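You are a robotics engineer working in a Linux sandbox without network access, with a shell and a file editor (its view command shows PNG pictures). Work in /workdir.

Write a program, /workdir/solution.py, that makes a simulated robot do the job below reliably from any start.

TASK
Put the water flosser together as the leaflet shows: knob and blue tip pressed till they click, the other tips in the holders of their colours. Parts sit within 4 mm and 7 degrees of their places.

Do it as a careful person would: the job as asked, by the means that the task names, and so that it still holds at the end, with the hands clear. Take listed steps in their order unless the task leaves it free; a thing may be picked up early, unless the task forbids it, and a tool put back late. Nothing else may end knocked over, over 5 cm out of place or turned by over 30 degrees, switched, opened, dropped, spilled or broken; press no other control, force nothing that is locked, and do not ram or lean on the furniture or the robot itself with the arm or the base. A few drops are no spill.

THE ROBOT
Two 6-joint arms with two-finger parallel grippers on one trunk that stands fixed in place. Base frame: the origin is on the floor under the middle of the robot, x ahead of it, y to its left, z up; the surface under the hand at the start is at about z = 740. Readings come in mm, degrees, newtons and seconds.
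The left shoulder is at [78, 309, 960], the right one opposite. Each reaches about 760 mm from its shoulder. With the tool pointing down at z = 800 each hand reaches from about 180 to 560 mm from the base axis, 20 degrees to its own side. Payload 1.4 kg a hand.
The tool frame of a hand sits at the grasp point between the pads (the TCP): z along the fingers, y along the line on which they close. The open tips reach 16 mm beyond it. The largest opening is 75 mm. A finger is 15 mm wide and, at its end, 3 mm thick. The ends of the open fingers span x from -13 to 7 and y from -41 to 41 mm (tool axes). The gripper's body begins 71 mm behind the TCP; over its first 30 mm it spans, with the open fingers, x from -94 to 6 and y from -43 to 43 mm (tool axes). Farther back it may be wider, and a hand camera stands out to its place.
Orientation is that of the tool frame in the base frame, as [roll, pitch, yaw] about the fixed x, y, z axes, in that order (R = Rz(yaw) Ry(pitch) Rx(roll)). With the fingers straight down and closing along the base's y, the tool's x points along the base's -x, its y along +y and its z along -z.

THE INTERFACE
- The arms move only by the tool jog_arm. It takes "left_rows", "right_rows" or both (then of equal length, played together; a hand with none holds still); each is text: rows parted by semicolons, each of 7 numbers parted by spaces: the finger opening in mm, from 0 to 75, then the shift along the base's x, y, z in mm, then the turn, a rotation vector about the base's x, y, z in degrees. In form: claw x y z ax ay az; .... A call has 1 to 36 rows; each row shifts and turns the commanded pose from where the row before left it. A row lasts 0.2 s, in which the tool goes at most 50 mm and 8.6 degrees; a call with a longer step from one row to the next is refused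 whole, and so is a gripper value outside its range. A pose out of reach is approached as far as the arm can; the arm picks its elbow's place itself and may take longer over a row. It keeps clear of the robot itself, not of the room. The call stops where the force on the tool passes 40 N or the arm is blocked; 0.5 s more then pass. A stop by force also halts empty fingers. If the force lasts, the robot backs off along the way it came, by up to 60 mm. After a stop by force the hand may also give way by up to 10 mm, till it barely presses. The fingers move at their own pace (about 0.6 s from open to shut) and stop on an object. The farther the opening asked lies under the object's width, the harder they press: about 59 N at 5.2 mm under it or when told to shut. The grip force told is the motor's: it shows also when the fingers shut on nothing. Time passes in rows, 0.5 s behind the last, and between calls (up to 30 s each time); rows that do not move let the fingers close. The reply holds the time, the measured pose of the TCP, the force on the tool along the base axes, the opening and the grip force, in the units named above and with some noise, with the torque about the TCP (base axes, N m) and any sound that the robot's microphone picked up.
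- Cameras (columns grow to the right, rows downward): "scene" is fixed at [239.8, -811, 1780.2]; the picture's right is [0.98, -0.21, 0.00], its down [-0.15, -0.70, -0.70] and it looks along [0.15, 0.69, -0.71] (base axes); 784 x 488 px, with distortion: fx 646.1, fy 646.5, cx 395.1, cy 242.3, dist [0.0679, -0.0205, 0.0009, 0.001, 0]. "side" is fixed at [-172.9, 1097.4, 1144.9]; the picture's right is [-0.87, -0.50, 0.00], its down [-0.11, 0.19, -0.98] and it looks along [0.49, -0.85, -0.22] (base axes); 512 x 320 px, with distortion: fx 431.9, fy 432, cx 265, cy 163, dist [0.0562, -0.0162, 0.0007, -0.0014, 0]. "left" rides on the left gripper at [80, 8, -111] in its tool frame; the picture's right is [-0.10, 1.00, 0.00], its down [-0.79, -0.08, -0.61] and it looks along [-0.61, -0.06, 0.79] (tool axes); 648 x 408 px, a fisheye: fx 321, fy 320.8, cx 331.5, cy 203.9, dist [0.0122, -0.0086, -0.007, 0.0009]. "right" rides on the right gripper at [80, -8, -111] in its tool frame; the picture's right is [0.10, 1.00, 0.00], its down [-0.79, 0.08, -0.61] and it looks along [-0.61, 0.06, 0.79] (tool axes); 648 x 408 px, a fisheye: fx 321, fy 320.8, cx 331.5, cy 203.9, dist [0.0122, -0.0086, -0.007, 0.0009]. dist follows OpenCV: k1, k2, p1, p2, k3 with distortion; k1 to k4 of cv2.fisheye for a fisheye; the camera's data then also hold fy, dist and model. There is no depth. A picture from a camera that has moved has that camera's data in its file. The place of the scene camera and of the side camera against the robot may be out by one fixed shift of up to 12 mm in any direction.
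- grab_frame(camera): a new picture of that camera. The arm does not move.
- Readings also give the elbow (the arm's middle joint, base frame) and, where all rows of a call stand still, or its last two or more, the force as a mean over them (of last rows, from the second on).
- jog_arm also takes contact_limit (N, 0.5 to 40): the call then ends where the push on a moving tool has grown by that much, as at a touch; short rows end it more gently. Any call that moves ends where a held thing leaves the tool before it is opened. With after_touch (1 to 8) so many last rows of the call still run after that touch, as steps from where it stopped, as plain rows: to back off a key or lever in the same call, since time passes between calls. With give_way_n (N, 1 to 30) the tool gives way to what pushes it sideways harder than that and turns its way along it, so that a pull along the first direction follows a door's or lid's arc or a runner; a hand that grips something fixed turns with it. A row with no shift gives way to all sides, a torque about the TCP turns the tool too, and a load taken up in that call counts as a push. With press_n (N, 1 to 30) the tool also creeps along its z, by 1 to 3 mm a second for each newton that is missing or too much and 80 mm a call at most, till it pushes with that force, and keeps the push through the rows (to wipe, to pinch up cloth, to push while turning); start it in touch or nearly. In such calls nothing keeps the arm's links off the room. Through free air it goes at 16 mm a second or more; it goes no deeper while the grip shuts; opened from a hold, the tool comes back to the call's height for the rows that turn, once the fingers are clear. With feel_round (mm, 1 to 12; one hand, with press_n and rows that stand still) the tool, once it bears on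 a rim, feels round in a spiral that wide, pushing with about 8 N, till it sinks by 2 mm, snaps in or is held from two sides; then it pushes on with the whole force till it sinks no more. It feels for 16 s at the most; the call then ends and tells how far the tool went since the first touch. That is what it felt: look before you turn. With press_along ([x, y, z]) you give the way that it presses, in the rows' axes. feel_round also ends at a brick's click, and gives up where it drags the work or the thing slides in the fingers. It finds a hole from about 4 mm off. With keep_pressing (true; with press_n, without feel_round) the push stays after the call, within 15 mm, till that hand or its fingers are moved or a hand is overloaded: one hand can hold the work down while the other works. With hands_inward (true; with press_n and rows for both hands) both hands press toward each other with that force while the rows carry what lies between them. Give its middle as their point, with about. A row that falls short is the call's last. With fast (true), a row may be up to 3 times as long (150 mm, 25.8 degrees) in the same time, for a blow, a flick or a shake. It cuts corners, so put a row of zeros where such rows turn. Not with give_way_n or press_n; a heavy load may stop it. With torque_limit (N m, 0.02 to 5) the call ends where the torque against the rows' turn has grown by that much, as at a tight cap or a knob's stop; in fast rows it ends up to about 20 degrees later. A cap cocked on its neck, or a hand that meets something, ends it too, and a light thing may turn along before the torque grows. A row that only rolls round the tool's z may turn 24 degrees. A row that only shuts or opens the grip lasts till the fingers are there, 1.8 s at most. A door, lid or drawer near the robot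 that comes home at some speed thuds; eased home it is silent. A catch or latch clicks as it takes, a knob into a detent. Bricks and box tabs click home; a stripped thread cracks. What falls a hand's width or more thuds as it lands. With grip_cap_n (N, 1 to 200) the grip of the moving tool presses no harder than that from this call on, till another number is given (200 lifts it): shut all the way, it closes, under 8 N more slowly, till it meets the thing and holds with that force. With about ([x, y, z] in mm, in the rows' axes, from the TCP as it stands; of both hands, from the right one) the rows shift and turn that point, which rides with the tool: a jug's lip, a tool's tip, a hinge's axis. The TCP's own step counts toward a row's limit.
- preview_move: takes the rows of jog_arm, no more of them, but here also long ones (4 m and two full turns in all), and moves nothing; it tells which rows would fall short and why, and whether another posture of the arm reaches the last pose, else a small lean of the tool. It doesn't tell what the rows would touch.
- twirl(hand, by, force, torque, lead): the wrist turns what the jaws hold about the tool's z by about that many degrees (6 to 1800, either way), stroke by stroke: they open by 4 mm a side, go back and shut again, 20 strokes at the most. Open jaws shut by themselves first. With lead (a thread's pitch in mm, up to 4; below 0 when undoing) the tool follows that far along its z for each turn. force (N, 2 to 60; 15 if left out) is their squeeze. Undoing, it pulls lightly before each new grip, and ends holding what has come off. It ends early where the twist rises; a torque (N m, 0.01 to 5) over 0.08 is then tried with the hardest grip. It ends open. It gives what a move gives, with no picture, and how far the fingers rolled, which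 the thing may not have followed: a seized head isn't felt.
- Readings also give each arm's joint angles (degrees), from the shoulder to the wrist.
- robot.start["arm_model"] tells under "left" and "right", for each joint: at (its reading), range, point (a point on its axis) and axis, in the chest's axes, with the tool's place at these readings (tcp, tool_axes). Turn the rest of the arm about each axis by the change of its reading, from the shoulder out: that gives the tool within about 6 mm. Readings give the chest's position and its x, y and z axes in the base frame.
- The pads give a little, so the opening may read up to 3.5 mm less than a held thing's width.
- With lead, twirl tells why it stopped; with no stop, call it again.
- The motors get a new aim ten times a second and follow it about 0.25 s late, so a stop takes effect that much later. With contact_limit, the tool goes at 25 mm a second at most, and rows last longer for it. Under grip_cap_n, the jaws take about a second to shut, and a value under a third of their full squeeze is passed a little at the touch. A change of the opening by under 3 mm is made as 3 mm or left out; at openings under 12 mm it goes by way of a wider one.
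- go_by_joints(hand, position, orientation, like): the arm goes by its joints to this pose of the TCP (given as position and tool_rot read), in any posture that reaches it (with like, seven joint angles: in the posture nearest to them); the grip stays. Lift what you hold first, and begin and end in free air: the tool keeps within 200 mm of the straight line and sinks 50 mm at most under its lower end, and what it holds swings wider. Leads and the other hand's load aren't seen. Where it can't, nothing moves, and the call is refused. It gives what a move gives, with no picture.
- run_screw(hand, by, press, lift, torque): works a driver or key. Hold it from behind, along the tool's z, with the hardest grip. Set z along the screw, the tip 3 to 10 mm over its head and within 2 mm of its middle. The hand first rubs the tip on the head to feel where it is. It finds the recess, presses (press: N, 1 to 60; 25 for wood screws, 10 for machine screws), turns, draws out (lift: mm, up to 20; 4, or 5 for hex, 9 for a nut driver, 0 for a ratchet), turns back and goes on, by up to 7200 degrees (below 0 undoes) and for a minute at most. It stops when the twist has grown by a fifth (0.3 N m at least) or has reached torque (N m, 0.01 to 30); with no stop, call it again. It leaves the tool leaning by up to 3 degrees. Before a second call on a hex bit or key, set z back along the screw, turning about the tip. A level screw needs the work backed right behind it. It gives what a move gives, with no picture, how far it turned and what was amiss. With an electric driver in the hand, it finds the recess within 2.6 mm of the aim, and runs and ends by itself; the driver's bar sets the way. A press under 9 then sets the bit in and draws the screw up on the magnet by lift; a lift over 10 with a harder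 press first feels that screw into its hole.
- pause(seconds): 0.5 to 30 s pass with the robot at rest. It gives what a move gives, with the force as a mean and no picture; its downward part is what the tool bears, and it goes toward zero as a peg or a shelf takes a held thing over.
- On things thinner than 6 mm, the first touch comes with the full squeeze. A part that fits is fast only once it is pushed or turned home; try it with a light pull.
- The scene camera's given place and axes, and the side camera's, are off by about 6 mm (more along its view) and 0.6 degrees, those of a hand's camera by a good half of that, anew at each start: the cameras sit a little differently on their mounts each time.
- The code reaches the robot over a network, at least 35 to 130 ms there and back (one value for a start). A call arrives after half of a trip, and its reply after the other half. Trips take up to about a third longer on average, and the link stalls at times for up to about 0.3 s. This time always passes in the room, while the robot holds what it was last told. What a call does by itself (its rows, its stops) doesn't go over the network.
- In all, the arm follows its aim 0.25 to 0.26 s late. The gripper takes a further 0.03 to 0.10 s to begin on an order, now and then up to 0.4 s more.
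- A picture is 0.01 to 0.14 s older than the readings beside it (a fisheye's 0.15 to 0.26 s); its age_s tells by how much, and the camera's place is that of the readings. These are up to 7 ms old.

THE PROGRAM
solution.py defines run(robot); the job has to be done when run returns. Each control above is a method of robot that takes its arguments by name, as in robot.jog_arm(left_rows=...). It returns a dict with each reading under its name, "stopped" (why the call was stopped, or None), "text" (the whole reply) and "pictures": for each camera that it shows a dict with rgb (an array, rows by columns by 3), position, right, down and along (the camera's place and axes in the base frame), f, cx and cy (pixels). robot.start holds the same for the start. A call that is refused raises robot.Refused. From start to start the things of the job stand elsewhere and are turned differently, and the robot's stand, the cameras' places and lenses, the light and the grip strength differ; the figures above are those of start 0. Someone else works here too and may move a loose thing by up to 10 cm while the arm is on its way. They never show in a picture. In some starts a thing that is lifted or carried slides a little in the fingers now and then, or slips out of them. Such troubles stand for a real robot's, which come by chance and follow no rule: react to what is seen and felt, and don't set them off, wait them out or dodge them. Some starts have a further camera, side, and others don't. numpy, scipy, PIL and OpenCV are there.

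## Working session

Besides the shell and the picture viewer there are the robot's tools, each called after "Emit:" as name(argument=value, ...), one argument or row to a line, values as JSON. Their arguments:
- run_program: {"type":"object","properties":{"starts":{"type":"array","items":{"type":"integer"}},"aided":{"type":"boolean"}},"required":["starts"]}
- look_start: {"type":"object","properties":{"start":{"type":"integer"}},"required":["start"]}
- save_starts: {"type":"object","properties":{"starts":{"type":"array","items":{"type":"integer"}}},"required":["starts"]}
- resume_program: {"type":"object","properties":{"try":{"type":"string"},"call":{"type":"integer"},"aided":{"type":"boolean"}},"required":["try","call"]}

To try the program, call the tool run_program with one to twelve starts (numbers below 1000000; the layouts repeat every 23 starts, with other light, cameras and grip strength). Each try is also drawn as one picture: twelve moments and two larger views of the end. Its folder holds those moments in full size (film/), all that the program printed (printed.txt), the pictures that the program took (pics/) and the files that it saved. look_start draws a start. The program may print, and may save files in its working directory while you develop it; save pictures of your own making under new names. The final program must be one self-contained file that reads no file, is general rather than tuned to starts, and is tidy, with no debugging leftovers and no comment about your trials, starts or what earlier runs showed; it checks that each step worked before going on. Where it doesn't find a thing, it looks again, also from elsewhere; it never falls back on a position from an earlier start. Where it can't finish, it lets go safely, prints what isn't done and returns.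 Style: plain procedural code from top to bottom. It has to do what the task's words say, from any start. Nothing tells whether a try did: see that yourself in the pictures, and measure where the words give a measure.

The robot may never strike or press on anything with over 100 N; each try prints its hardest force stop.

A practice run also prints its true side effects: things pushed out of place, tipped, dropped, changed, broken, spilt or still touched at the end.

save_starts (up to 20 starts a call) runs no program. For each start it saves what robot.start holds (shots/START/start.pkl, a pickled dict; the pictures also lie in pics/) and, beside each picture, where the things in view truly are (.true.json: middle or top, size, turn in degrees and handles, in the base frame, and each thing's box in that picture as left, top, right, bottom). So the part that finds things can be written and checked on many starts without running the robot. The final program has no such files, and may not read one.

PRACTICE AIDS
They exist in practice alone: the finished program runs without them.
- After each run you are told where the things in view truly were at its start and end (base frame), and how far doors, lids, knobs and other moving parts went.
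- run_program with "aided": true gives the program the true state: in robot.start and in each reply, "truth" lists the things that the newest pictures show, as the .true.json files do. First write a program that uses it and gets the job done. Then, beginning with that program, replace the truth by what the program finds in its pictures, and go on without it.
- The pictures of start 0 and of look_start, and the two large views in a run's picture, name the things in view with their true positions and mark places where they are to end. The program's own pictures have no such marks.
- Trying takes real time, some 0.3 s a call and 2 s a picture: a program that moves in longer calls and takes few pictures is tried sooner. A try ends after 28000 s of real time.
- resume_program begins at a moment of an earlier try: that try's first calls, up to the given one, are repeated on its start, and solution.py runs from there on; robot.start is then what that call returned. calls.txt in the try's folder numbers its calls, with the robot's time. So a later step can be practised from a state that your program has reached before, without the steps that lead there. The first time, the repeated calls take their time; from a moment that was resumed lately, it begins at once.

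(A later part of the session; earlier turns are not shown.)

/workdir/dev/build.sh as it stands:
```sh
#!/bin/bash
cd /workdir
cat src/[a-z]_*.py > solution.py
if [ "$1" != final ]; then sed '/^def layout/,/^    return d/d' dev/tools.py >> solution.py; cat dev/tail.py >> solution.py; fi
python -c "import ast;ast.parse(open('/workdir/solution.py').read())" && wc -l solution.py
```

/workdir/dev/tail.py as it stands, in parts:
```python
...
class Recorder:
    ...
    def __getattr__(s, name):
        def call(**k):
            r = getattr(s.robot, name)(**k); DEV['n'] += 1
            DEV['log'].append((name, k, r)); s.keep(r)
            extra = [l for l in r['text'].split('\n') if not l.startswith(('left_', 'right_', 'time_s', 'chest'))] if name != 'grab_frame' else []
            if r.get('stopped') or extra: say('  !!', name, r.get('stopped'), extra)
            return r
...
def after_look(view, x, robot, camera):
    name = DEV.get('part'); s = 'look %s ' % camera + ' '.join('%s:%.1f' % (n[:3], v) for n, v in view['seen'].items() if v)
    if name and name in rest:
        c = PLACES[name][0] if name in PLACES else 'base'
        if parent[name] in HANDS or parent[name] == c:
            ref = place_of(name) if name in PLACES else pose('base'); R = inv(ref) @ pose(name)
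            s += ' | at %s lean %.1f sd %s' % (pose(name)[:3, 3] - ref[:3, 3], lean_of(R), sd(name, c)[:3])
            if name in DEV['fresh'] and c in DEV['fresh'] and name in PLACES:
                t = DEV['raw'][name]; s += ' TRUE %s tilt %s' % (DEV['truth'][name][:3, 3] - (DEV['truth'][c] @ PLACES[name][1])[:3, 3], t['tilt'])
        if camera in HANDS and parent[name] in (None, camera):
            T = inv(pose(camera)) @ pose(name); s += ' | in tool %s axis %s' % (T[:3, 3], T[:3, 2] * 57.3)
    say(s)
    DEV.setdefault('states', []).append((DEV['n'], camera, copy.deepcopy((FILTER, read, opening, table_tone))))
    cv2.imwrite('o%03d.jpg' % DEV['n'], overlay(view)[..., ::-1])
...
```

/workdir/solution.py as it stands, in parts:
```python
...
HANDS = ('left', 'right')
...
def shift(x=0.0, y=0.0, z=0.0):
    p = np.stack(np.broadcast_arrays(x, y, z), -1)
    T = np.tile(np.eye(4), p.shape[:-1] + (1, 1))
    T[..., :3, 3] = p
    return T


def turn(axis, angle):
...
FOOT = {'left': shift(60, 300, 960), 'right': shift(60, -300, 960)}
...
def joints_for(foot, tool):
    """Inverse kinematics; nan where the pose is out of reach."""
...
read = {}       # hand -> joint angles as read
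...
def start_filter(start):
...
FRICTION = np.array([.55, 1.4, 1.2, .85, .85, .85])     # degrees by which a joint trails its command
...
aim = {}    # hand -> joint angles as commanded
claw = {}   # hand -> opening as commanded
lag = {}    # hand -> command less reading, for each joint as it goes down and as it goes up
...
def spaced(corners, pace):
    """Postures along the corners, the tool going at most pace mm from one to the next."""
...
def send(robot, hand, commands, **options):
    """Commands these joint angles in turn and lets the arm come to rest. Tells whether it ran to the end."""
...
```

```bash
cd /workdir && grep -v "None \[\"left joints allow[^]]*\]\"\]$" runs/009_start20/printed.txt | grep -v "^\[[0-9]*\]   !! jog_arm None \[\"[a-z]* joints allow.*\]\"\]$" | cut -c1-230 | head -130
```

```text
[0] fingers left True
[0] fingers right True
[0] search base True [572.5 128.  739.9]
[0] search block True [402.7 198.9 740.1]
[0] search leaflet True [677.6 -23.2 739.6]
[0] search tank True [ 518.2 -123.5  740. ]
[0] search wand True [377.1  49.4 740.1]
[0] search lid True [ 506.6 -235.2  740. ]
[0] search knob True [ 373.  -114.3  739.8]
[0] search blue True [397.8 228.1 746.3]
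[0] search green True [391.3 183.3 746.4]
[0] search yellow True [407.8 273.4 746.5]
[0] search pink True [383.2 138.2 746.1]
[1]    drive r n3 go [  49.4 -287.6  -13.7] res [-3.8 -1.2 -1.8] dq [-0.6  -0.58  1.   -0.31 -0.23 -0.19] F [ 3.8 -0.2  1.3]
[2]    drive l n3 go [ 165.2 -276.7  -40.3] res [ 1.7 -4.6 -1.2] dq [-0.67  0.45 -0.41 -0.26 -0.07 -0.27] F [-7.2  1.5 -1.9]
[3] look left blo:0.8 lea:0.2 wan:0.8 lid:0.6 kno:1.0 blu:0.9 gre:0.8 yel:0.7 pin:0.9
[4] look scene bas:0.9 blo:1.0 lea:0.7 wan:0.4 kno:1.0 blu:0.9 gre:0.9 yel:0.8 pin:0.9
[4] fingers left True
[5]    drive l n3 go [-65.6 160.9  22. ] res [-6.5  2.9  1.6] dq [ 1.15 -0.93  0.59  0.64  0.33  0.15] F [3.4 0.7 2.4]
[6]    drive r n3 go [ 73.4 140.7  13.8] res [ 1.4  6.7 -1. ] dq [ 1.    0.91 -1.02  0.35 -0.14  0.08] F [-5.3 -1.3 -2.6]
[7] look right bas:0.1 lea:0.4 tan:0.9 wan:0.5 lid:1.0 kno:1.0
[8] look scene bas:0.9 lea:0.7 tan:0.9 lid:1.0
[8] fingers right True
[8] survey base:3/-1 block:4/-1 tank:7 wand:5 lid:7 knob:7 blue:5 green:5 yellow:4 pink:6
[9]    drive r n3 go [ -69.8 -144.5  -12.8] res [-3.5 -4.3  2.4] dq [-0.49 -0.79  0.22  0.27  1.04  0.2 ] F [ 4.  -0.5  1.8]
[9] == TAKE knob L 4/20: 4.5
[10]    drive l n3 go [  54.4 -468.9 -144.1] res [-6.6 -6.9 -5.5] dq [-1.01  0.78 -0.19 -0.52  0.34  0.41] F [-3.2  3.2  0.1]
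[11] look left bas:0.0 lea:0.2 tan:0.7 kno:1.0 | in tool [-4.2 15.4 90.4] axis [-19.3  -1.1 -53.9]
[12]    drive l n2 go [ 20.1  -8.8 -33. ] res [6.6 6.6 1.6] dq [ 0.75 -0.25  0.11  0.29 -0.95 -0.42] F [-6.   6.2  1.1]
[13] look left lea:0.2 tan:0.8 lid:0.6 kno:0.9 | in tool [ 0.8 -7.7 55.9] axis [-19.6   0.5 -53.8]
[14]    drive l n2 go [  0.5 -13.7 -31.8] res [1.4 1.2 1.9] dq [ 0.12 -0.48  0.55 -0.31 -0.21  0.22] F [-5.7  7.5  2. ]
[15] look left lea:0.2 tan:0.9 lid:0.4 kno:0.7 | in tool [ 0.3 -5.1 23.8] axis [-19.7   0.4 -53.8]
[16]    drive l n1 go [-3.5 -3.6 -1.4] res [ 1.1 -2.8  0.6] dq [-0.08  0.34 -0.76  0.06  0.06  0.01] F [-4.6  7.7  1.5]
[17] look left lea:0.2 tan:0.9 lid:0.3 kno:0.6 | in tool [ 5.2  0.8 22.1] axis [-20.1   0.3 -53.6]
[18]    drive l n1 go [-1.1  3.9 -0.7] res [-0.6 -0.8 -0.5] dq [-0.04  0.32 -0.55  0.41  0.13 -0.26] F [-4.5  6.8  1.3]
[19]    drive l n1 go [ 1.4 -1.1  0.3] res [-0.4  1.1  0.2] dq [ 0.02 -0.14  0.2   0.13 -0.03  0.01] F [-5.4  9.1  2.4]
[20]    drive l n1 go [ 0.4 -0.4  0.1] res [ 0.3 -0.2  0.2] dq [-0.01  0.08 -0.22  0.15 -0.09 -0.02] F [-5.   6.7  1.5]
[21]    drive l n1 go [ 0.1 -0.7  0.1] res [ 1.5 -2.5  0.4] dq [-0.01 -0.05  0.13 -0.81  0.08 -0.05] F [-0.8  2.   1.4]
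[22] look left lea:0.2 tan:0.9 lid:0.3 kno:0.6 | in tool [ 6.8 -0.8 21.6] axis [-20.2   0.8 -53.6]
[23]    drive l n1 go [-3.   4.2 -1.5] res [ 1.7 -2.6  0.5] dq [ 0.02 -0.04  0.11 -0.87  0.14  0.07] F [ 6.2 -7.7 -0.5]
[24]    claw (0, 200) 24.9 53.1
[25] look left lea:0.2 tan:0.9 kno:0.3 | at [-150.1 -195.2  -44.2] lean 2.5 sd [0.6 0.6 0.7] TRUE [-148.  -194.7  -45. ] tilt 0 | in tool [ 2.2 -0.2 21. ] axis [-20.3   2.8 -53.5]
[26]    drive l n2 go [ 0.1 -0.1 40.1] res [ 1.5  2.1 -5.6] dq [ 0.24  0.43  0.46 -0.7  -0.01  0.05] F [ 0.1  0.6 -2.4]
[27] look left lea:0.2 tan:0.7 kno:0.8 | at [-150.3 -194.4   -9.7] lean 1.6 sd [0.6 0.6 0.8] TRUE [-149.  -193.7  -11. ] tilt 0 | in tool [ 2.2 -0.4 21.1] axis [-20.5   1.8 -53.5]
[27] == PUT knob
[28]    drive l n3 go [148.4 193.1  53.3] res [2.8 1.  2.4] dq [ 0.24  0.43 -1.32  0.8   0.01  0.01] F [-9.6  5.4 -1.7]
[29] look left bas:0.8 lea:0.5 tan:1.0 wan:0.3 lid:0.9 kno:0.7 | at [ 5.4 -1.7 42.9] lean 0.6 sd [0.5 0.3 0.4] TRUE [ 4.  -0.7 44. ] tilt 1 | in tool [ 2.2 -0.4 21.3] axis [-20.5   1.6 -53.5]
[30]    drive l n1 go [ -5.2   2.2 -15.9] res [-10.2   4.6  -6.1] dq [-0.04 -0.35  1.73  0.73 -0.   -0.26] F [ 8.2 -4.  -0.4]
[31] look left bas:0.8 lea:0.5 tan:1.0 wan:0.5 lid:1.0 kno:0.7 | at [-11.9   6.4  18. ] lean 2.6 sd [0.4 0.3 0.4] TRUE [-12.    6.3  20. ] tilt 3 | in tool [ 2.2 -0.4 21.4] axis [-20.5   1.1 -53.5]
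[32]    drive l n1 go [11.3 -5.7 -3.2] res [-3.4  0.5 -0.1] dq [-0.14  0.04 -0.19  1.   -0.05  0.03] F [-8.6  3.7  0.2]
[33] look left bas:0.8 lea:0.4 tan:0.9 wan:0.4 lid:1.0 kno:0.8 | at [-2.5  0.1 16.8] lean 0.5 sd [0.4 0.3 0.4] TRUE [-4.   1.3 18. ] tilt 1 | in tool [ 2.1 -0.4 21.5] axis [-20.5   1.4 -53.5]
[34]    drive l n1 go [ 4.7 -1.4  0.9] res [0.7 0.1 0.3] dq [-0.02  0.06 -0.16  0.02 -0.22 -0.06] F [-6.9  3.6 -0.4]
[35]    drive l n1 go [-0.3 -0.5  0. ] res [ 3.3 -1.3  0.8] dq [ 0.06 -0.05  0.07 -0.91  0.12  0.12] F [-1.8  0.8  1.3]
[36]    drive l n1 go [-3.2  2.  -0.7] res [ 3.1 -1.5  0.5] dq [-0.02  0.02 -0.   -0.82 -0.1  -0.02] F [-2.4  1.9  0.7]
[37]    drive l n1 go [-3.2  1.3 -0.7] res [1.1 0.1 0.1] dq [ 0.11 -0.07  0.19 -0.41  0.16  0.03] F [-3.3  0.9 -0.1]
[38] look left bas:0.8 lea:0.5 tan:0.9 wan:0.2 lid:1.0 kno:0.7 | at [ 4.6 -2.6 18.3] lean 1.5 sd [0.4 0.3 0.3] TRUE [ 2.  -1.7 20. ] tilt 1 | in tool [ 2.  -0.4 21.6] axis [-20.3   1.4 -53.6]
[39]    drive l n1 go [-1.9  1.2 -0.4] res [-0.2 -0.1  0.2] dq [-0.04  0.03 -0.12  0.17 -0.1  -0.02] F [-0.2 -0.1  0.4]
[40]    drive l n1 go [ 0.5 -0.5  0.2] res [ 0.7 -0.4 -0.1] dq [ 0.    0.1  -0.13 -0.09  0.03 -0.01] F [-6.2  2.9  0. ]
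[41]    drive l n1 go [-0.4  0.2 -0.1] res [-1.2  0.4 -0.3] dq [-0.03  0.02 -0.02  0.31 -0.04 -0.01] F [-1.7  1.   0.2]
[42]    drive l n1 go [ 1.1 -0.5  0.3] res [ 0.7 -0.4  0.1] dq [ 0.01 -0.01  0.01 -0.2   0.05 -0.01] F [-5.   3.2  1. ]
[43] look left bas:0.8 lea:0.5 tan:0.9 wan:0.3 lid:1.0 kno:0.7 | at [ 3.8 -2.5 17.8] lean 1.3 sd [0.4 0.3 0.3] TRUE [ 2.  -1.7 19. ] tilt 1 | in tool [ 1.9 -0.4 21.8] axis [-20.2   1.5 -53.6]
[44]    drive l n1 go [-1.2  1.  -0.3] res [ 1.8 -0.6  0.3] dq [ 0.04 -0.02  0.06 -0.51  0.06  0.04] F [-0.1  0.1  1. ]
[45]    drive l n1 go [-1.9  1.  -0.4] res [-2.9  0.7 -0.7] dq [-0.08 -0.    0.03  0.66  0.    0.06] F [-4.8  2.9 -0.3]
[46]    drive l n1 go [ 2.5 -1.2  0.5] res [ 0.7 -0.5  0.3] dq [-0.05 -0.05  0.09 -0.28 -0.14 -0.07] F [-3.3  1.4  0.9]
[47]    drive l n1 go [-1.2  0.4 -0.2] res [-0.2  0.2 -0.1] dq [ 0.04  0.09 -0.18  0.22  0.11  0.05] F [-5.   2.3  0.2]
[48] look left bas:0.8 lea:0.5 tan:0.9 wan:0.3 lid:1.0 kno:0.7 | at [ 1.9 -1.6 17. ] lean 1.0 sd [0.4 0.3 0.3] TRUE [-1.  -0.7 19. ] tilt 1 | in tool [ 1.8 -0.4 21.9] axis [-20.1   1.6 -53.6]
[49]    drive l n1 go [0.4 0.3 0. ] res [ 0.3 -0.3  0. ] dq [-0.02 -0.07  0.15 -0.23 -0.04 -0.03] F [-4.2  1.5  1.2]
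[50]    drive l n1 go [-0.9  0.5 -0.2] res [ 0.7 -0.3  0.2] dq [ 0.03  0.08 -0.17 -0.03  0.1   0.04] F [-3.4  1.7  0.1]
[51]    drive l n2 go [ -2.1   1.2 -19.6] res [ 1.4 -2.8  7.8] dq [-0.14 -0.56 -0.68  0.63  0.16  0.  ] F [-0.1  0.1  3.6]
[52] look left bas:0.8 lea:0.5 tan:0.8 wan:0.2 lid:1.0 kno:0.7 | at [ 2.1 -2.5  5.6] lean 0.7 sd [0.4 0.3 0.3] TRUE [-0.  -0.7  7. ] tilt 1 | in tool [ 1.8 -0.4 22. ] axis [-20.2   1.3 -53.6]
[54]    drive l n1 go [ 0.   0.  12.3] res [-1.8  1.2 -5.1] dq [ 0.01  0.3   0.54 -0.32 -0.04  0.02] F [ 1.9 -0.9 -2.2]
[55]    drive l n1 go [-0.2  0.8  1.6] res [ 1.5 -0.6  3.9] dq [-0.03 -0.43  0.02 -0.15 -0.14  0.05] F [ 1.1 -0.7 -2.1]
[56] look left bas:0.8 lea:0.5 tan:0.9 wan:0.3 lid:1.0 kno:0.8 | at [ 1.1 -1.4 16.6] lean 0.6 sd [0.4 0.3 0.3] TRUE [-2.   0.3 18. ] tilt 1 | in tool [ 1.7 -0.4 22.1] axis [-20.1   1.3 -53.7]
[57]    drive l n1 go [1.1 0.1 0.2] res [-0.3  0.4  0.6] dq [ 0.03 -0.04 -0.09  0.25 -0.02 -0.07] F [-2.2  0.7 -2.3]
[58]    drive l n1 go [ 0.9 -0.4  0.2] res [ 1.4 -0.6  2. ] dq [ 0.02  0.02 -0.45  0.19  0.05  0.  ] F [ 0.   0.5 -2. ]
[59]    drive l n1 go [ 0.7 -0.3  0.2] res [0.1 0.3 0.2] dq [ 0.04 -0.04  0.04 -0.01 -0.   -0.06] F [-1.4  1.6 -1.9]
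[60] look left bas:0.8 lea:0.4 tan:0.9 wan:0.3 lid:1.0 kno:0.6 | at [ 4.5 -3.1 20.3] lean 1.3 sd [0.4 0.3 0.3] TRUE [ 2.  -1.7 22. ] tilt 1 | in tool [ 1.6 -0.4 22.2] axis [-20.2   1.3 -53.6]
[61]    drive l n1 go [-1.3  1.3 -0.3] res [ 0.8 -1.6  0.6] dq [-0.05  0.03 -0.14 -0.19  0.21  0.05] F [ 4.9 -2.3 -1.7]
[62]    drive l n1 go [-0.4  1.   0. ] res [-3.9  1.3 -0.3] dq [ 0.   -0.08  0.07  0.93  0.22  0.04] F [-1.9  1.3 -2.6]
[63]    drive l n1 go [ 3.8 -1.1  0.7] res [-1.4 -0.1 -0.1] dq [-0.12  0.02 -0.07  0.35 -0.14 -0.04] F [-2.   0.9 -2.3]
[64]    drive l n1 go [ 1.2 -0.9  0.3] res [0.9 0.6 0.3] dq [ 0.14 -0.02  0.01 -0.12  0.12  0.02] F [-2.3  1.8 -2.5]
[65] look left bas:0.8 lea:0.5 tan:0.9 wan:0.3 lid:1.0 kno:0.6 | at [ 4.5 -2.3 21.3] lean 1.2 sd [0.4 0.3 0.3] TRUE [ 2.  -1.7 23. ] tilt 1 | in tool [ 1.6 -0.4 22.3] axis [-20.1   1.3 -53.6]
[66]    drive l n1 go [-0.9  0.5 -0.2] res [ 0.9 -0.4  0.6] dq [ 0.01 -0.04 -0.03 -0.19  0.    0.01] F [ 5.3 -2.  -0.7]
[67]    drive l n1 go [-0.7  0.4 -0.1] res [-0.9  0.1 -0.2] dq [-0.04  0.01  0.    0.2  -0.05 -0.03] F [-0.4 -0.1 -2.1]
[68]    drive l n1 go [ 0.8 -0.4  0.2] res [ 0.  -0.7  0.3] dq [-0.06 -0.03 -0.01 -0.06  0.   -0.07] F [-0.2  0.2 -2.6]
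[69]    drive l n1 go [-0.2  0.1 -0.1] res [0.5 0.3 0.3] dq [ 0.06  0.01 -0.08  0.02  0.02  0.05] F [ 4.4 -3.  -0.8]
[70] look left bas:0.8 lea:0.5 tan:0.9 wan:0.3 lid:1.0 kno:0.6 | at [ 4.5 -2.5 22.1] lean 1.3 sd [0.3 0.3 0.3] TRUE [ 2.  -1.7 24. ] tilt 1 | in tool [ 1.5 -0.4 22.3] axis [-20.1   1.3 -53.6]
[71]    drive l n1 go [-0.8  0.4 -0.1] res [ 0.1 -0.1  0.2] dq [-0.01 -0.1   0.17 -0.18 -0.01 -0.  ] F [-1.3 -0.6 -1.9]
[72]    drive l n1 go [-0.7  0.3 -0.1] res [ 0.7 -0.4  0.3] dq [-0.01  0.   -0.05 -0.14 -0.   -0.01] F [ 0.9 -1.3 -2.9]
[73]    drive l n1 go [-0.5  0.3 -0.1] res [0.7 0.  0.3] dq [ 0.04 -0.   -0.05 -0.09  0.01  0.04] F [ 2.5 -1.3 -0.4]
[74]    drive l n1 go [-0.4  0.2 -0.1] res [ 0.4 -0.3  0.3] dq [-0.01  0.03 -0.09 -0.02 -0.   -0.  ] F [ 4.3 -2.  -2.4]
[75]    drive l n2 go [ -3.5   2.1 -25.2] res [ 7.5 -3.9 13. ] dq [-0.12 -0.88 -1.01 -0.17 -0.39  0.07] F [ 5.2 -3.8  0.6]
[76] look left bas:0.8 lea:0.5 tan:0.9 wan:0.2 lid:1.0 kno:0.8 | at [ 8.2 -4.4 10.9] lean 2.2 sd [0.3 0.3 0.3] TRUE [ 6.  -2.7 13. ] tilt 1 | in tool [ 1.5 -0.4 22.4] axis [-20.1   1.3 -53.6]
[78]    drive l n1 go [ 0.1  0.1 12.4] res [-1.1  1.4 -4.7] dq [ 0.09  0.53 -0.02  0.11  0.05  0.01] F [ 2.7 -1.  -3.1]
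[79]    drive l n1 go [-5.8  3.9 -3.9] res [ 1.7 -2.1  2.5] dq [-0.17 -0.04 -0.43 -0.02 -0.14  0.02] F [-2.2  0.8  1. ]
[80] look left bas:0.8 lea:0.5 tan:0.9 wan:0.3 lid:1.0 kno:0.7 | at [ 3.6 -2.6 18.3] lean 0.9 sd [0.3 0.2 0.3] TRUE [-0.  -0.7 20. ] tilt 1 | in tool [ 1.5 -0.4 22.4] axis [-20.1   1.4 -53.7]
[81]    drive l n1 go [-0.8  1.2 -0.2] res [-0.4  0.8 -0.1] dq [ 0.08  0.04 -0.08  0.25  0.06 -0.  ] F [-2.1  1.2  1.5]
[82]    drive l n1 go [ 0.9 -0.4  0.2] res [-0.7 -0.2 -0.6] dq [-0.09  0.04  0.04  0.06 -0.09  0.01] F [-3.6  1.9  1.7]
[83]    drive l n1 go [ 0.2 -0.1  0. ] res [-0.2  0.1 -0.1] dq [0.   0.01 0.01 0.04 0.   0.  ] F [-4.3  2.5  1.5]
[84] look left bas:0.8 lea:0.5 tan:0.9 wan:0.4 lid:1.0 kno:0.7 | at [ 1.5 -1.6 17.1] lean 0.5 sd [0.3 0.2 0.3] TRUE [-1.  -0.7 19. ] tilt 1 | in tool [ 1.4 -0.5 22.5] axis [-20.    1.4 -53.7]
[85]    drive l n1 go [0.9 0.3 0.1] res [ 2.3 -0.7  0.1] dq [ 0.01 -0.08  0.24 -0.82 -0.12 -0.02] F [ 1.8 -0.5  2.3]
[86]    drive l n1 go [-3.2  1.3 -0.6] res [ 2.3 -0.5  0.1] dq [ 0.08  0.07 -0.08 -0.5   0.05 -0.01] F [-1.6  0.9  2.2]
[87]    drive l n1 go [-1.9  1.  -0.4] res [-0.1 -0.6 -1.3] dq [-0.08  0.01  0.3  -0.41 -0.03  0.03] F [1.3 0.1 1.7]
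[88]    drive l n1 go [-1.6  0.8 -0.3] res [ 0.1  0.4 -0.1] dq [ 0.06 -0.04  0.09 -0.06  0.05 -0.02] F [1.5 0.4 1.2]
[89] look left bas:0.8 lea:0.5 tan:0.9 wan:0.3 lid:1.0 kno:0.8 | at [ 0.6  0.1 14.7] lean 0.4 sd [0.3 0.2 0.3] TRUE [-2.   1.3 16. ] tilt 2 | in tool [ 1.4 -0.5 22.5] axis [-20.    1.4 -53.7]
[90]    drive l n1 go [ 1.2 -1.   0.3] res [-0.   0.7 -0.2] dq [ 0.04 -0.    0.03  0.04 -0.11 -0.07] F [-0.3 -0.4  1.7]
[91]    drive l n1 go [-0.1 -0.3 -0. ] res [ 0.  -0.2 -0.1] dq [-0.05  0.04 -0.05  0.01 -0.1   0.04] F [1.5 0.5 1.5]
[92]    drive l n1 go [-0.1 -0.3 -0. ] res [ 0.  -0.1 -0. ] dq [-0.05  0.03 -0.05  0.02 -0.11 -0.04] F [ 0.9 -0.5  2. ]
[93]    drive l n1 go [ 0.1 -0.4  0.1] res [-0.2  0.4 -0.2] dq [-0.01 -0.01  0.07  0.02 -0.12 -0.  ] F [ 1.5 -0.2  1.4]
[94] look left bas:0.8 lea:0.5 tan:0.9 wan:0.3 lid:1.0 kno:0.8 | at [ 1.4 -0.4 14.2] lean 0.6 sd [0.3 0.2 0.3] TRUE [-1.   1.3 16. ] tilt 1 | in tool [ 1.4 -0.5 22.6] axis [-20.    1.4 -53.7]
[95]    drive l n1 go [ 0.3 -0.3  0.1] res [-0.4  0.3 -0.3] dq [ 0.11  0.04 -0.02  0.12  0.33  0.01] F [-2.9  1.4  0.9]
[96]    drive l n1 go [0.9 0.6 0.1] res [-0.4 -0.6 -0. ] dq [-0.04 -0.01  0.02 -0.    0.12 -0.04] F [-0.8  0.3  0.9]
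[97]    drive l n1 go [0.2 0.3 0. ] res [-0.1 -0.  -0.1] dq [ 0.04 -0.01  0.04 -0.03  0.14  0.03] F [-0.6  0.   1.1]
[98]    drive l n1 go [0.2 0.4 0.1] res [ 1.  -0.6 -1.4] dq [-0.03  0.08  0.24 -0.63 -0.05 -0.03] F [ 2.4 -1.1  1.2]
[99]    drive l n2 go [ -2.9   0.5 -15.3] res [ 1.7 -1.2  5.7] dq [-0.1  -0.57 -0.14  0.07 -0.21  0.01] F [-0.3 -1.5  1.7]
[100] look left bas:0.8 lea:0.4 tan:0.9 wan:0.2 lid:1.0 kno:0.7 | at [ 2.  -1.5  3.4] lean 0.8 sd [0.3 0.2 0.3] TRUE [-0.   0.3  5. ] tilt 1 | in tool [ 1.4 -0.5 22.6] axis [-20.    1.4 -53.7]
[101]    lean [-0.1 -0.  -8. ] moved [-2.  -0.8 -6.3] F [3.4, -1.1, 10.1]
[102]   !! jog_arm None ["left joints allow a turn about the tool's z of: [110.0, -120.0]", 'heard: snap']
[102]    lean [ -0.2  -0.1 -14. ] moved [-0.7 -0.7 -2.6] F [3.3, -0.9, 19.4]
[103]    lean [ -0.2  -0.1 -20. ] moved [-2.5  0.9 -3.1] F [2.2, -0.1, 25.0]
[104]   !! jog_arm stopped in row 6 (left hand): the arm was blocked; the commanded pose is now the measured one ["left joints allow a turn about the tool's z of: [110.0, -120.0]", 'stops so far: 1', 'stopped in row 6 (left hand):
[104]    lean [ -0.3  -0.1 -26. ] moved [ 4.5 -0.3  5. ] F [-0.1, 0.4, 6.8]
[105]   !! jog_arm stopped in row 20 (left hand): the arm was blocked (hand on something outside); the commanded pose is now the measured one ["left joints allow a turn about the tool's z of: [110.0, -120.0]", 'stops so far: 2', '
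[105]    lean [ -0.4  -0.1 -32. ] moved [ 0.4 -0.2  0.5] F [-1.1, 1.4, 5.1]
[106] look left bas:0.8 lea:0.4 tan:0.9 wan:0.2 lid:1.0 kno:0.6 | at [ 2.5 -1.4 -2.8] lean 1.8 sd [0.3 0.2 0.3] TRUE [-0.   0.3 -1. ] tilt 0 | in tool [ 1.4 -0.5 22.6] axis [-20.    1.4 -53.7]
[107]   !! jog_arm None ["left joints allow a turn about the tool's z of: [110.0, -120.0]", 'stops so far: 2']
[108]   !! jog_arm None ["left joints allow a turn about the tool's z of: [110.0, -120.0]", 'stops so far: 2']
[108]    claw (41,) 40.8 0.1
[109]   !! jog_arm None ["left joints allow a turn about the tool's z of: [110.0, -120.0]", 'stops so far: 2']
[109]    drive l n4 go [-23.7  10.6  65.4] res [ -8.9  -0.9 -17.1] dq [-0.53  1.34  1.17 -0.19  0.15 -0.05] F [ 7.8 -2.7 -1.1]
```

View /workdir/runs/009_start20/film.png

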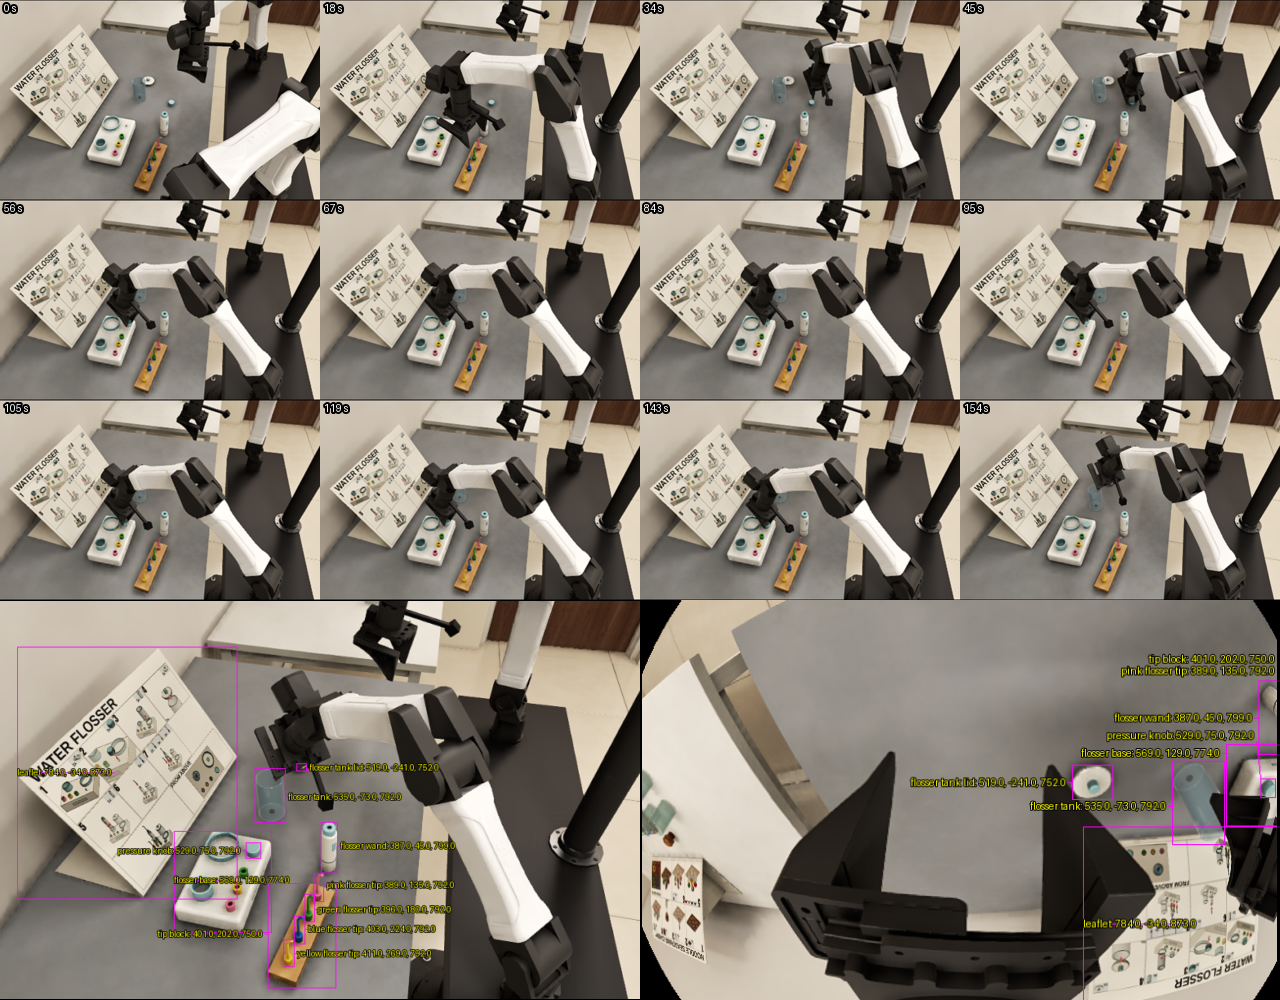

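```bash
cd /workdir && sed -i "s/if not l.startswith(('left_', 'right_', 'time_s', 'chest'))\]/if not l.startswith(('left_', 'right_', 'time_s', 'chest', 'stops so', 'stopped')) and 'joints allow' not in l]/; s/copy.deepcopy((FILTER, read, opening, table_tone))/copy.deepcopy((FILTER, read, opening, table_tone, aim, claw, lag))/" dev/tail.py && dev/build.sh && cat >> solution.py <<'E'
def real_run(robot):
    start_filter(robot.start)
    for hand in HANDS:
        aim[hand], claw[hand], lag[hand] = read[hand], 75, np.outer([-1, 1], FRICTION)
    np.set_printoptions(precision=2)
    h='left'; rng=np.random.default_rng(0)
    q0=joints_for(FOOT[h],shift(480,300,950)@turn('y',150))
    send(robot,h,spaced([aim[h],q0],30))
    def raw(cmds,tag):
        b=read[h]; send(robot,h,cmds); print(tag,'aim',aim[h]-q0,'lag',aim[h]-read[h],'moved',read[h]-b)
    S=np.array([1,1,-1,-1,1,1.])
    for amp,n in ((4,1),(4,3),(4,8),(7,3)):
        for k in range(6):
            q=q0+.15*k*S; back=q-S*(FRICTION*2+amp-2)
            raw([back,back,back]+list(np.linspace(back,q,n+1)[1:]),'stroke %d %d'%(amp,n))
    for k in range(16): raw([aim[h]+.12*S],'creep')
    for k in range(8): raw([aim[h]-.45*S],'reverse')
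    for k in range(6):
        q=q0+.15*k*S
        raw([q+S*FRICTION*a*(-1)**i for i,a in enumerate(np.linspace(2.2,.6,12))]+[q],'dither')
    for k in range(6):
        q=q0+.15*k*S
        raw([q+S*FRICTION*a*(-1)**(i//2) for i,a in enumerate(np.linspace(1.8,.7,24))]+[q],'slowdither')
    q=aim[h]
    for a in np.arange(.8,2.6,.15): raw([q+S*FRICTION*a,q],'pulse %.2f'%a)
E
```

```text
1294 solution.py
```

Emit:
run_program(
  starts=[20],
  aided=true,
)

```text
start 20: the program ran to its end; ended at 150 s after 73 calls; force stops 0; side effects: none; picture: runs/010_start20/film.png
truly, at the start (base frame, mm): flosser base middle [569.0, 129.0, 774.0], turned -91.0 degrees; flosser tank middle [532.0, -126.0, 792.0], turned -47.0 degrees; flosser tank lid middle [519.0, -241.0, 752.0], turned 72.0 degrees; flosser wand middle [387.0, 45.0, 799.0], turned -126.0 degrees; pink flosser tip middle [389.0, 135.0, 792.0], turned -99.0 degrees; yellow flosser tip middle [411.0, 269.0, 792.0], turned -99.0 degrees; green flosser tip middle [396.0, 180.0, 792.0], turned -99.0 degrees; pressure knob middle [385.0, -119.0, 748.0], turned -169.0 degrees; blue flosser tip middle [403.0, 224.0, 792.0], turned -99.0 degrees; tip block middle [401.0, 202.0, 750.0], turned -99.0 degrees
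truly, at the end (base frame, mm): flosser base middle [569.0, 129.0, 774.0], turned -91.0 degrees; flosser tank middle [532.0, -126.0, 792.0], turned -47.0 degrees; flosser tank lid middle [519.0, -241.0, 752.0], turned 72.0 degrees; flosser wand middle [387.0, 45.0, 799.0], turned -126.0 degrees; pink flosser tip middle [389.0, 135.0, 792.0], turned -99.0 degrees; yellow flosser tip middle [411.0, 269.0, 792.0], turned -99.0 degrees; green flosser tip middle [396.0, 180.0, 792.0], turned -99.0 degrees; pressure knob middle [385.0, -119.0, 748.0], turned -169.0 degrees; blue flosser tip middle [403.0, 224.0, 792.0], turned -99.0 degrees; tip block middle [401.0, 202.0, 750.0], turned -99.0 degrees
8  0.14]
slowdither aim [0. 0. 0. 0. 0. 0.] lag [ 0.07 -0.22 -0.34  0.06  0.24  0.06] moved [-0.76 -0.94  0.73  0.6  -0.88 -0.83]
slowdither aim [ 0.15  0.15 -0.15 -0.15  0.15  0.15] lag [ 0.09 -0.08 -0.43  0.16  0.27  0.01] moved [ 0.13  0.01 -0.06 -0.26  0.12  0.2 ]
slowdither aim [ 0.3  0.3 -0.3 -0.3  0.3  0.3] lag [ 0.02 -0.03 -0.37  0.2   0.21  0.15] moved [ 0.22  0.1  -0.21 -0.19  0.21  0.01]
slowdither aim [ 0.45  0.45 -0.45 -0.45  0.45  0.45] lag [-0.1  -0.14 -0.51  0.1   0.13  0.06] moved [ 0.27  0.27 -0.02 -0.05  0.23  0.24]
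slowdither aim [ 0.6  0.6 -0.6 -0.6  0.6  0.6] lag [ 0.11  0.   -0.56  0.36  0.35  0.18] moved [-0.06  0.01 -0.1  -0.41 -0.08  0.03]
slowdither aim [ 0.75  0.75 -0.75 -0.75  0.75  0.75] lag [-0.03 -0.12 -0.41 -0.02  0.06 -0.09] moved [ 0.29  0.27 -0.3   0.24  0.45  0.43]
pulse 0.80 aim [ 0.75  0.75 -0.75 -0.75  0.75  0.75] lag [-0.06 -0.15 -0.38 -0.03  0.04 -0.12] moved [ 0.03  0.02 -0.03  0.01  0.02  0.03]
pulse 0.95 aim [ 0.75  0.75 -0.75 -0.75  0.75  0.75] lag [-0.07 -0.17 -0.35 -0.04  0.04 -0.13] moved [ 0.01  0.02 -0.03  0.01  0.01  0.01]
pulse 1.10 aim [ 0.75  0.75 -0.75 -0.75  0.75  0.75] lag [-0.09 -0.16 -0.33 -0.06  0.03 -0.15] moved [ 0.02 -0.   -0.02  0.02  0.01  0.01]
pulse 1.25 aim [ 0.75  0.75 -0.75 -0.75  0.75  0.75] lag [-0.13 -0.18 -0.28 -0.09 -0.09 -0.18] moved [ 0.04  0.02 -0.05  0.03  0.12  0.04]
pulse 1.40 aim [ 0.75  0.75 -0.75 -0.75  0.75  0.75] lag [-0.1  -0.1  -0.42  0.07 -0.08 -0.16] moved [-0.03 -0.08  0.14 -0.16 -0.01 -0.03]
pulse 1.55 aim [ 0.75  0.75 -0.75 -0.75  0.75  0.75] lag [-0.19 -0.23 -0.21 -0.13 -0.12 -0.24] moved [ 0.09  0.12 -0.22  0.19  0.04  0.08]
pulse 1.70 aim [ 0.75  0.75 -0.75 -0.75  0.75  0.75] lag [-0.18 -0.14 -0.34  0.12 -0.12 -0.22] moved [-0.01 -0.08  0.13 -0.25 -0.   -0.01]
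pulse 1.85 aim [ 0.75  0.75 -0.75 -0.75  0.75  0.75] lag [-0.26 -0.39  0.06  0.17 -0.17 -0.3 ] moved [ 0.09  0.25 -0.4  -0.05  0.05  0.07]
pulse 2.00 aim [ 0.75  0.75 -0.75 -0.75  0.75  0.75] lag [-0.26 -0.49  0.13  0.1  -0.17 -0.3 ] moved [-0.    0.09 -0.06  0.07 -0.    0.  ]
pulse 2.15 aim [ 0.75  0.75 -0.75 -0.75  0.75  0.75] lag [-0.41 -0.6   0.14  0.29 -0.24 -0.42] moved [ 0.15  0.11 -0.02 -0.19  0.08  0.13]
pulse 2.30 aim [ 0.75  0.75 -0.75 -0.75  0.75  0.75] lag [-0.28 -0.7   0.18  0.35 -0.33 -0.57] moved [-0.13  0.1  -0.04 -0.06  0.09  0.15]
pulse 2.45 aim [ 0.75  0.75 -0.75 -0.75  0.75  0.75] lag [-0.4  -0.76  0.19  0.6  -0.64 -0.58] moved [ 0.12  0.06 -0.01 -0.24  0.31  0.01]
[73] END real 90 s
```

```bash
cd /workdir && cut -c1-200 runs/010_start20/printed.txt | sed 's/aim \[[^]]*\]//'
```

```text
stroke 4 1  lag [ 0.12  1.27 -1.78 -1.2   0.89  0.72] moved [ 0.03  0.05  1.87  0.29 -0.87 -1.37]
stroke 4 1  lag [ 0.34  0.84 -1.7  -0.8   1.03  0.67] moved [-0.07  0.58 -0.24 -0.55  0.01  0.2 ]
stroke 4 1  lag [ 0.19  0.66 -1.2  -0.96  1.04  0.73] moved [ 0.3   0.33 -0.65  0.02  0.15  0.09]
stroke 4 1  lag [ 0.32  0.61 -0.86 -1.2   0.88  0.86] moved [ 0.02  0.2  -0.49  0.09  0.31  0.02]
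stroke 4 1  lag [ 0.56  0.97 -1.16 -1.22  1.07  1.09] moved [-0.09 -0.21  0.15 -0.14 -0.05 -0.08]
stroke 4 1  lag [ 0.19  1.28 -1.43 -1.    0.82  0.87] moved [ 0.52 -0.16  0.13 -0.37  0.41  0.37]
stroke 4 3  lag [ 0.25  1.18 -1.29 -1.1   0.86  0.66] moved [-0.82 -0.65  0.61  0.85 -0.79 -0.54]
stroke 4 3  lag [ 0.16  0.86 -0.97 -1.55  0.7   0.42] moved [ 0.24  0.47 -0.47  0.3   0.31  0.38]
stroke 4 3  lag [ 0.15  1.08 -1.07 -1.11  0.77  0.61] moved [ 0.16 -0.07 -0.04 -0.59  0.08 -0.03]
stroke 4 3  lag [ 0.19  0.78 -0.8  -1.43  0.72  0.75] moved [ 0.11  0.45 -0.43  0.17  0.21  0.01]
stroke 4 3  lag [ 0.38  1.13 -1.29 -1.05  0.94  0.84] moved [-0.03 -0.21  0.34 -0.54 -0.07  0.06]
stroke 4 3  lag [ 0.29  0.95 -1.25 -0.94  0.87  0.61] moved [ 0.24  0.34 -0.19 -0.25  0.21  0.38]
stroke 4 8  lag [ 0.44  1.02 -1.13 -1.2   0.8   0.74] moved [-0.9  -0.82  0.63  1.   -0.68 -0.88]
stroke 4 8  lag [ 0.36  1.21 -1.36 -1.21  0.89  0.77] moved [ 0.24 -0.04  0.08 -0.14  0.06  0.12]
stroke 4 8  lag [ 0.41  1.07 -1.1  -1.28  0.8   0.66] moved [ 0.1   0.29 -0.42 -0.08  0.24  0.26]
stroke 4 8  lag [ 0.45  0.98 -0.97 -1.36  0.94  0.98] moved [ 0.1   0.24 -0.27 -0.07  0.   -0.17]
stroke 4 8  lag [ 0.42  1.11 -1.12 -1.38  0.86  0.7 ] moved [ 0.19  0.02  0.   -0.13  0.24  0.43]
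stroke 4 8  lag [ 0.43  0.8  -0.71 -1.44  0.79  0.65] moved [ 0.13  0.46 -0.56 -0.1   0.21  0.2 ]
stroke 7 3  lag [ 0.22  1.12 -1.17 -1.16  0.95  0.63] moved [-0.53 -1.07  1.21  0.47 -0.9  -0.73]
stroke 7 3  lag [ 0.12  1.12 -1.3  -1.27  0.92  0.65] moved [ 0.25  0.15 -0.02 -0.04  0.17  0.13]
stroke 7 3  lag [ 0.25  0.9  -0.88 -1.33  0.92  0.87] moved [ 0.01  0.37 -0.58 -0.09  0.16 -0.07]
stroke 7 3  lag [ 0.27  1.05 -1.2  -1.21  0.95  0.81] moved [ 0.13 -0.    0.17 -0.27  0.11  0.21]
stroke 7 3  lag [ 0.18  1.22 -1.55 -0.86  1.04  0.85] moved [ 0.23 -0.02  0.21 -0.49  0.06  0.12]
stroke 7 3  lag [ 0.32  1.24 -1.35 -1.14  1.04  0.9 ] moved [ 0.01  0.12 -0.35  0.13  0.15  0.09]
creep  lag [ 0.41  1.24 -1.41 -1.2   0.94  0.82] moved [ 0.04  0.12 -0.06 -0.06  0.22  0.21]
creep  lag [ 0.52  1.13 -1.36 -1.16  1.    0.84] moved [ 0.01  0.23 -0.17 -0.16  0.05  0.1 ]
creep  lag [ 0.61  1.08 -1.13 -1.05  1.16  1.02] moved [ 0.03  0.18 -0.35 -0.23 -0.03 -0.06]
creep  lag [ 0.65  1.19 -1.26 -1.06  1.24  1.07] moved [ 0.08  0.    0.01 -0.11  0.04  0.07]
creep  lag [ 0.22  1.2  -1.34 -1.02  0.48  0.72] moved [ 0.55  0.11 -0.04 -0.16  0.88  0.48]
creep  lag [ 0.35  1.23 -1.42 -0.79  0.71  0.85] moved [-0.02  0.1  -0.05 -0.35 -0.11 -0.02]
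creep  lag [ 0.38  1.14 -1.36 -0.87  0.78  0.9 ] moved [ 0.09  0.21 -0.18 -0.03  0.04  0.08]
creep  lag [ 0.45  1.   -1.13 -1.18  0.87  0.97] moved [ 0.06  0.26 -0.35  0.19  0.03  0.05]
creep  lag [ 0.49  1.21 -1.45 -0.7   0.74  0.68] moved [ 0.08 -0.09  0.2  -0.6   0.25  0.41]
creep  lag [ 0.43  1.11 -1.24 -0.84  0.77  0.82] moved [ 0.18  0.22 -0.33  0.02  0.09 -0.02]
creep  lag [ 0.49  1.2  -1.38 -0.91  0.76  0.89] moved [ 0.06  0.03  0.03 -0.06  0.13  0.05]
creep  lag [ 0.49  1.01 -1.1  -1.12  0.87  0.99] moved [ 0.12  0.31 -0.4   0.09  0.01  0.01]
creep  lag [ 0.5   0.99 -1.03 -0.7   0.92  1.02] moved [ 0.11  0.14 -0.2  -0.54  0.07  0.09]
creep  lag [ 0.44  1.02 -1.02 -0.85  0.95  0.99] moved [ 0.18  0.1  -0.13  0.03  0.09  0.15]
creep  lag [ 0.56  1.12 -1.09 -1.    1.07  1.11] moved [-0.    0.02 -0.05  0.03 -0.   -0.  ]
creep  lag [ 0.29  1.03 -1.28 -0.98  0.63  0.64] moved [ 0.39  0.2   0.06 -0.14  0.56  0.59]
reverse  lag [ 0.11  0.61 -0.77 -0.61  0.32  0.25] moved [-0.27 -0.03 -0.06  0.08 -0.14 -0.06]
reverse  lag [-0.22  0.17 -0.31 -0.17 -0.07 -0.1 ] moved [-0.12 -0.01 -0.01  0.02 -0.06 -0.1 ]
reverse  lag [-0.39 -0.31  0.16  0.29 -0.54 -0.57] moved [-0.28  0.04 -0.02 -0.01  0.01  0.02]
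reverse  lag [-0.47 -0.65  0.51  0.74 -0.59 -0.7 ] moved [-0.37 -0.11  0.1  -0.   -0.39 -0.31]
reverse  lag [-0.21 -1.1   0.95  1.02 -0.41 -0.29] moved [-0.71 -0.    0.01  0.18 -0.63 -0.86]
reverse  lag [-0.35 -1.58  0.84  1.17 -0.59 -0.65] moved [-0.32  0.04  0.56  0.3  -0.27 -0.09]
reverse  lag [-0.27 -1.51  0.6   1.49 -0.53 -0.73] moved [-0.53 -0.52  0.69  0.13 -0.52 -0.37]
reverse  lag [-0.33 -1.31  0.58  1.56 -0.43 -0.59] moved [-0.39 -0.65  0.48  0.38 -0.54 -0.59]
dither  lag [ 0.14 -0.4  -0.32  0.52  0.12  0.03] moved [ 0.46  0.02 -0.03  0.11  0.38  0.31]
dither  lag [ 0.11 -0.41 -0.19  0.34  0.18  0.03] moved [ 0.18  0.16 -0.29  0.03  0.09  0.16]
dither  lag [ 0.21 -0.26 -0.36  0.32  0.31  0.14] moved [ 0.05  0.    0.03 -0.13  0.02  0.04]
dither  lag [ 0.06 -0.35 -0.07  0.08  0.2   0.03] moved [ 0.3   0.24 -0.44  0.1   0.25  0.26]
dither  lag [ 0.08 -0.49 -0.03 -0.09  0.14 -0.02] moved [ 0.13  0.29 -0.2   0.01  0.21  0.2 ]
dither  lag [ 0.06 -0.4  -0.36 -0.09  0.11 -0.02] moved [ 0.16  0.06  0.18 -0.14  0.18  0.14]
slowdither  lag [ 0.07 -0.22 -0.34  0.06  0.24  0.06] moved [-0.76 -0.94  0.73  0.6  -0.88 -0.83]
slowdither  lag [ 0.09 -0.08 -0.43  0.16  0.27  0.01] moved [ 0.13  0.01 -0.06 -0.26  0.12  0.2 ]
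slowdither  lag [ 0.02 -0.03 -0.37  0.2   0.21  0.15] moved [ 0.22  0.1  -0.21 -0.19  0.21  0.01]
slowdither  lag [-0.1  -0.14 -0.51  0.1   0.13  0.06] moved [ 0.27  0.27 -0.02 -0.05  0.23  0.24]
slowdither  lag [ 0.11  0.   -0.56  0.36  0.35  0.18] moved [-0.06  0.01 -0.1  -0.41 -0.08  0.03]
slowdither  lag [-0.03 -0.12 -0.41 -0.02  0.06 -0.09] moved [ 0.29  0.27 -0.3   0.24  0.45  0.43]
pulse 0.80  lag [-0.06 -0.15 -0.38 -0.03  0.04 -0.12] moved [ 0.03  0.02 -0.03  0.01  0.02  0.03]
pulse 0.95  lag [-0.07 -0.17 -0.35 -0.04  0.04 -0.13] moved [ 0.01  0.02 -0.03  0.01  0.01  0.01]
pulse 1.10  lag [-0.09 -0.16 -0.33 -0.06  0.03 -0.15] moved [ 0.02 -0.   -0.02  0.02  0.01  0.01]
pulse 1.25  lag [-0.13 -0.18 -0.28 -0.09 -0.09 -0.18] moved [ 0.04  0.02 -0.05  0.03  0.12  0.04]
pulse 1.40  lag [-0.1  -0.1  -0.42  0.07 -0.08 -0.16] moved [-0.03 -0.08  0.14 -0.16 -0.01 -0.03]
pulse 1.55  lag [-0.19 -0.23 -0.21 -0.13 -0.12 -0.24] moved [ 0.09  0.12 -0.22  0.19  0.04  0.08]
pulse 1.70  lag [-0.18 -0.14 -0.34  0.12 -0.12 -0.22] moved [-0.01 -0.08  0.13 -0.25 -0.   -0.01]
pulse 1.85  lag [-0.26 -0.39  0.06  0.17 -0.17 -0.3 ] moved [ 0.09  0.25 -0.4  -0.05  0.05  0.07]
pulse 2.00  lag [-0.26 -0.49  0.13  0.1  -0.17 -0.3 ] moved [-0.    0.09 -0.06  0.07 -0.    0.  ]
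pulse 2.15  lag [-0.41 -0.6   0.14  0.29 -0.24 -0.42] moved [ 0.15  0.11 -0.02 -0.19  0.08  0.13]
pulse 2.30  lag [-0.28 -0.7   0.18  0.35 -0.33 -0.57] moved [-0.13  0.1  -0.04 -0.06  0.09  0.15]
pulse 2.45  lag [-0.4  -0.76  0.19  0.6  -0.64 -0.58] moved [ 0.12  0.06 -0.01 -0.24  0.31  0.01]
[73] END real 90 s
```

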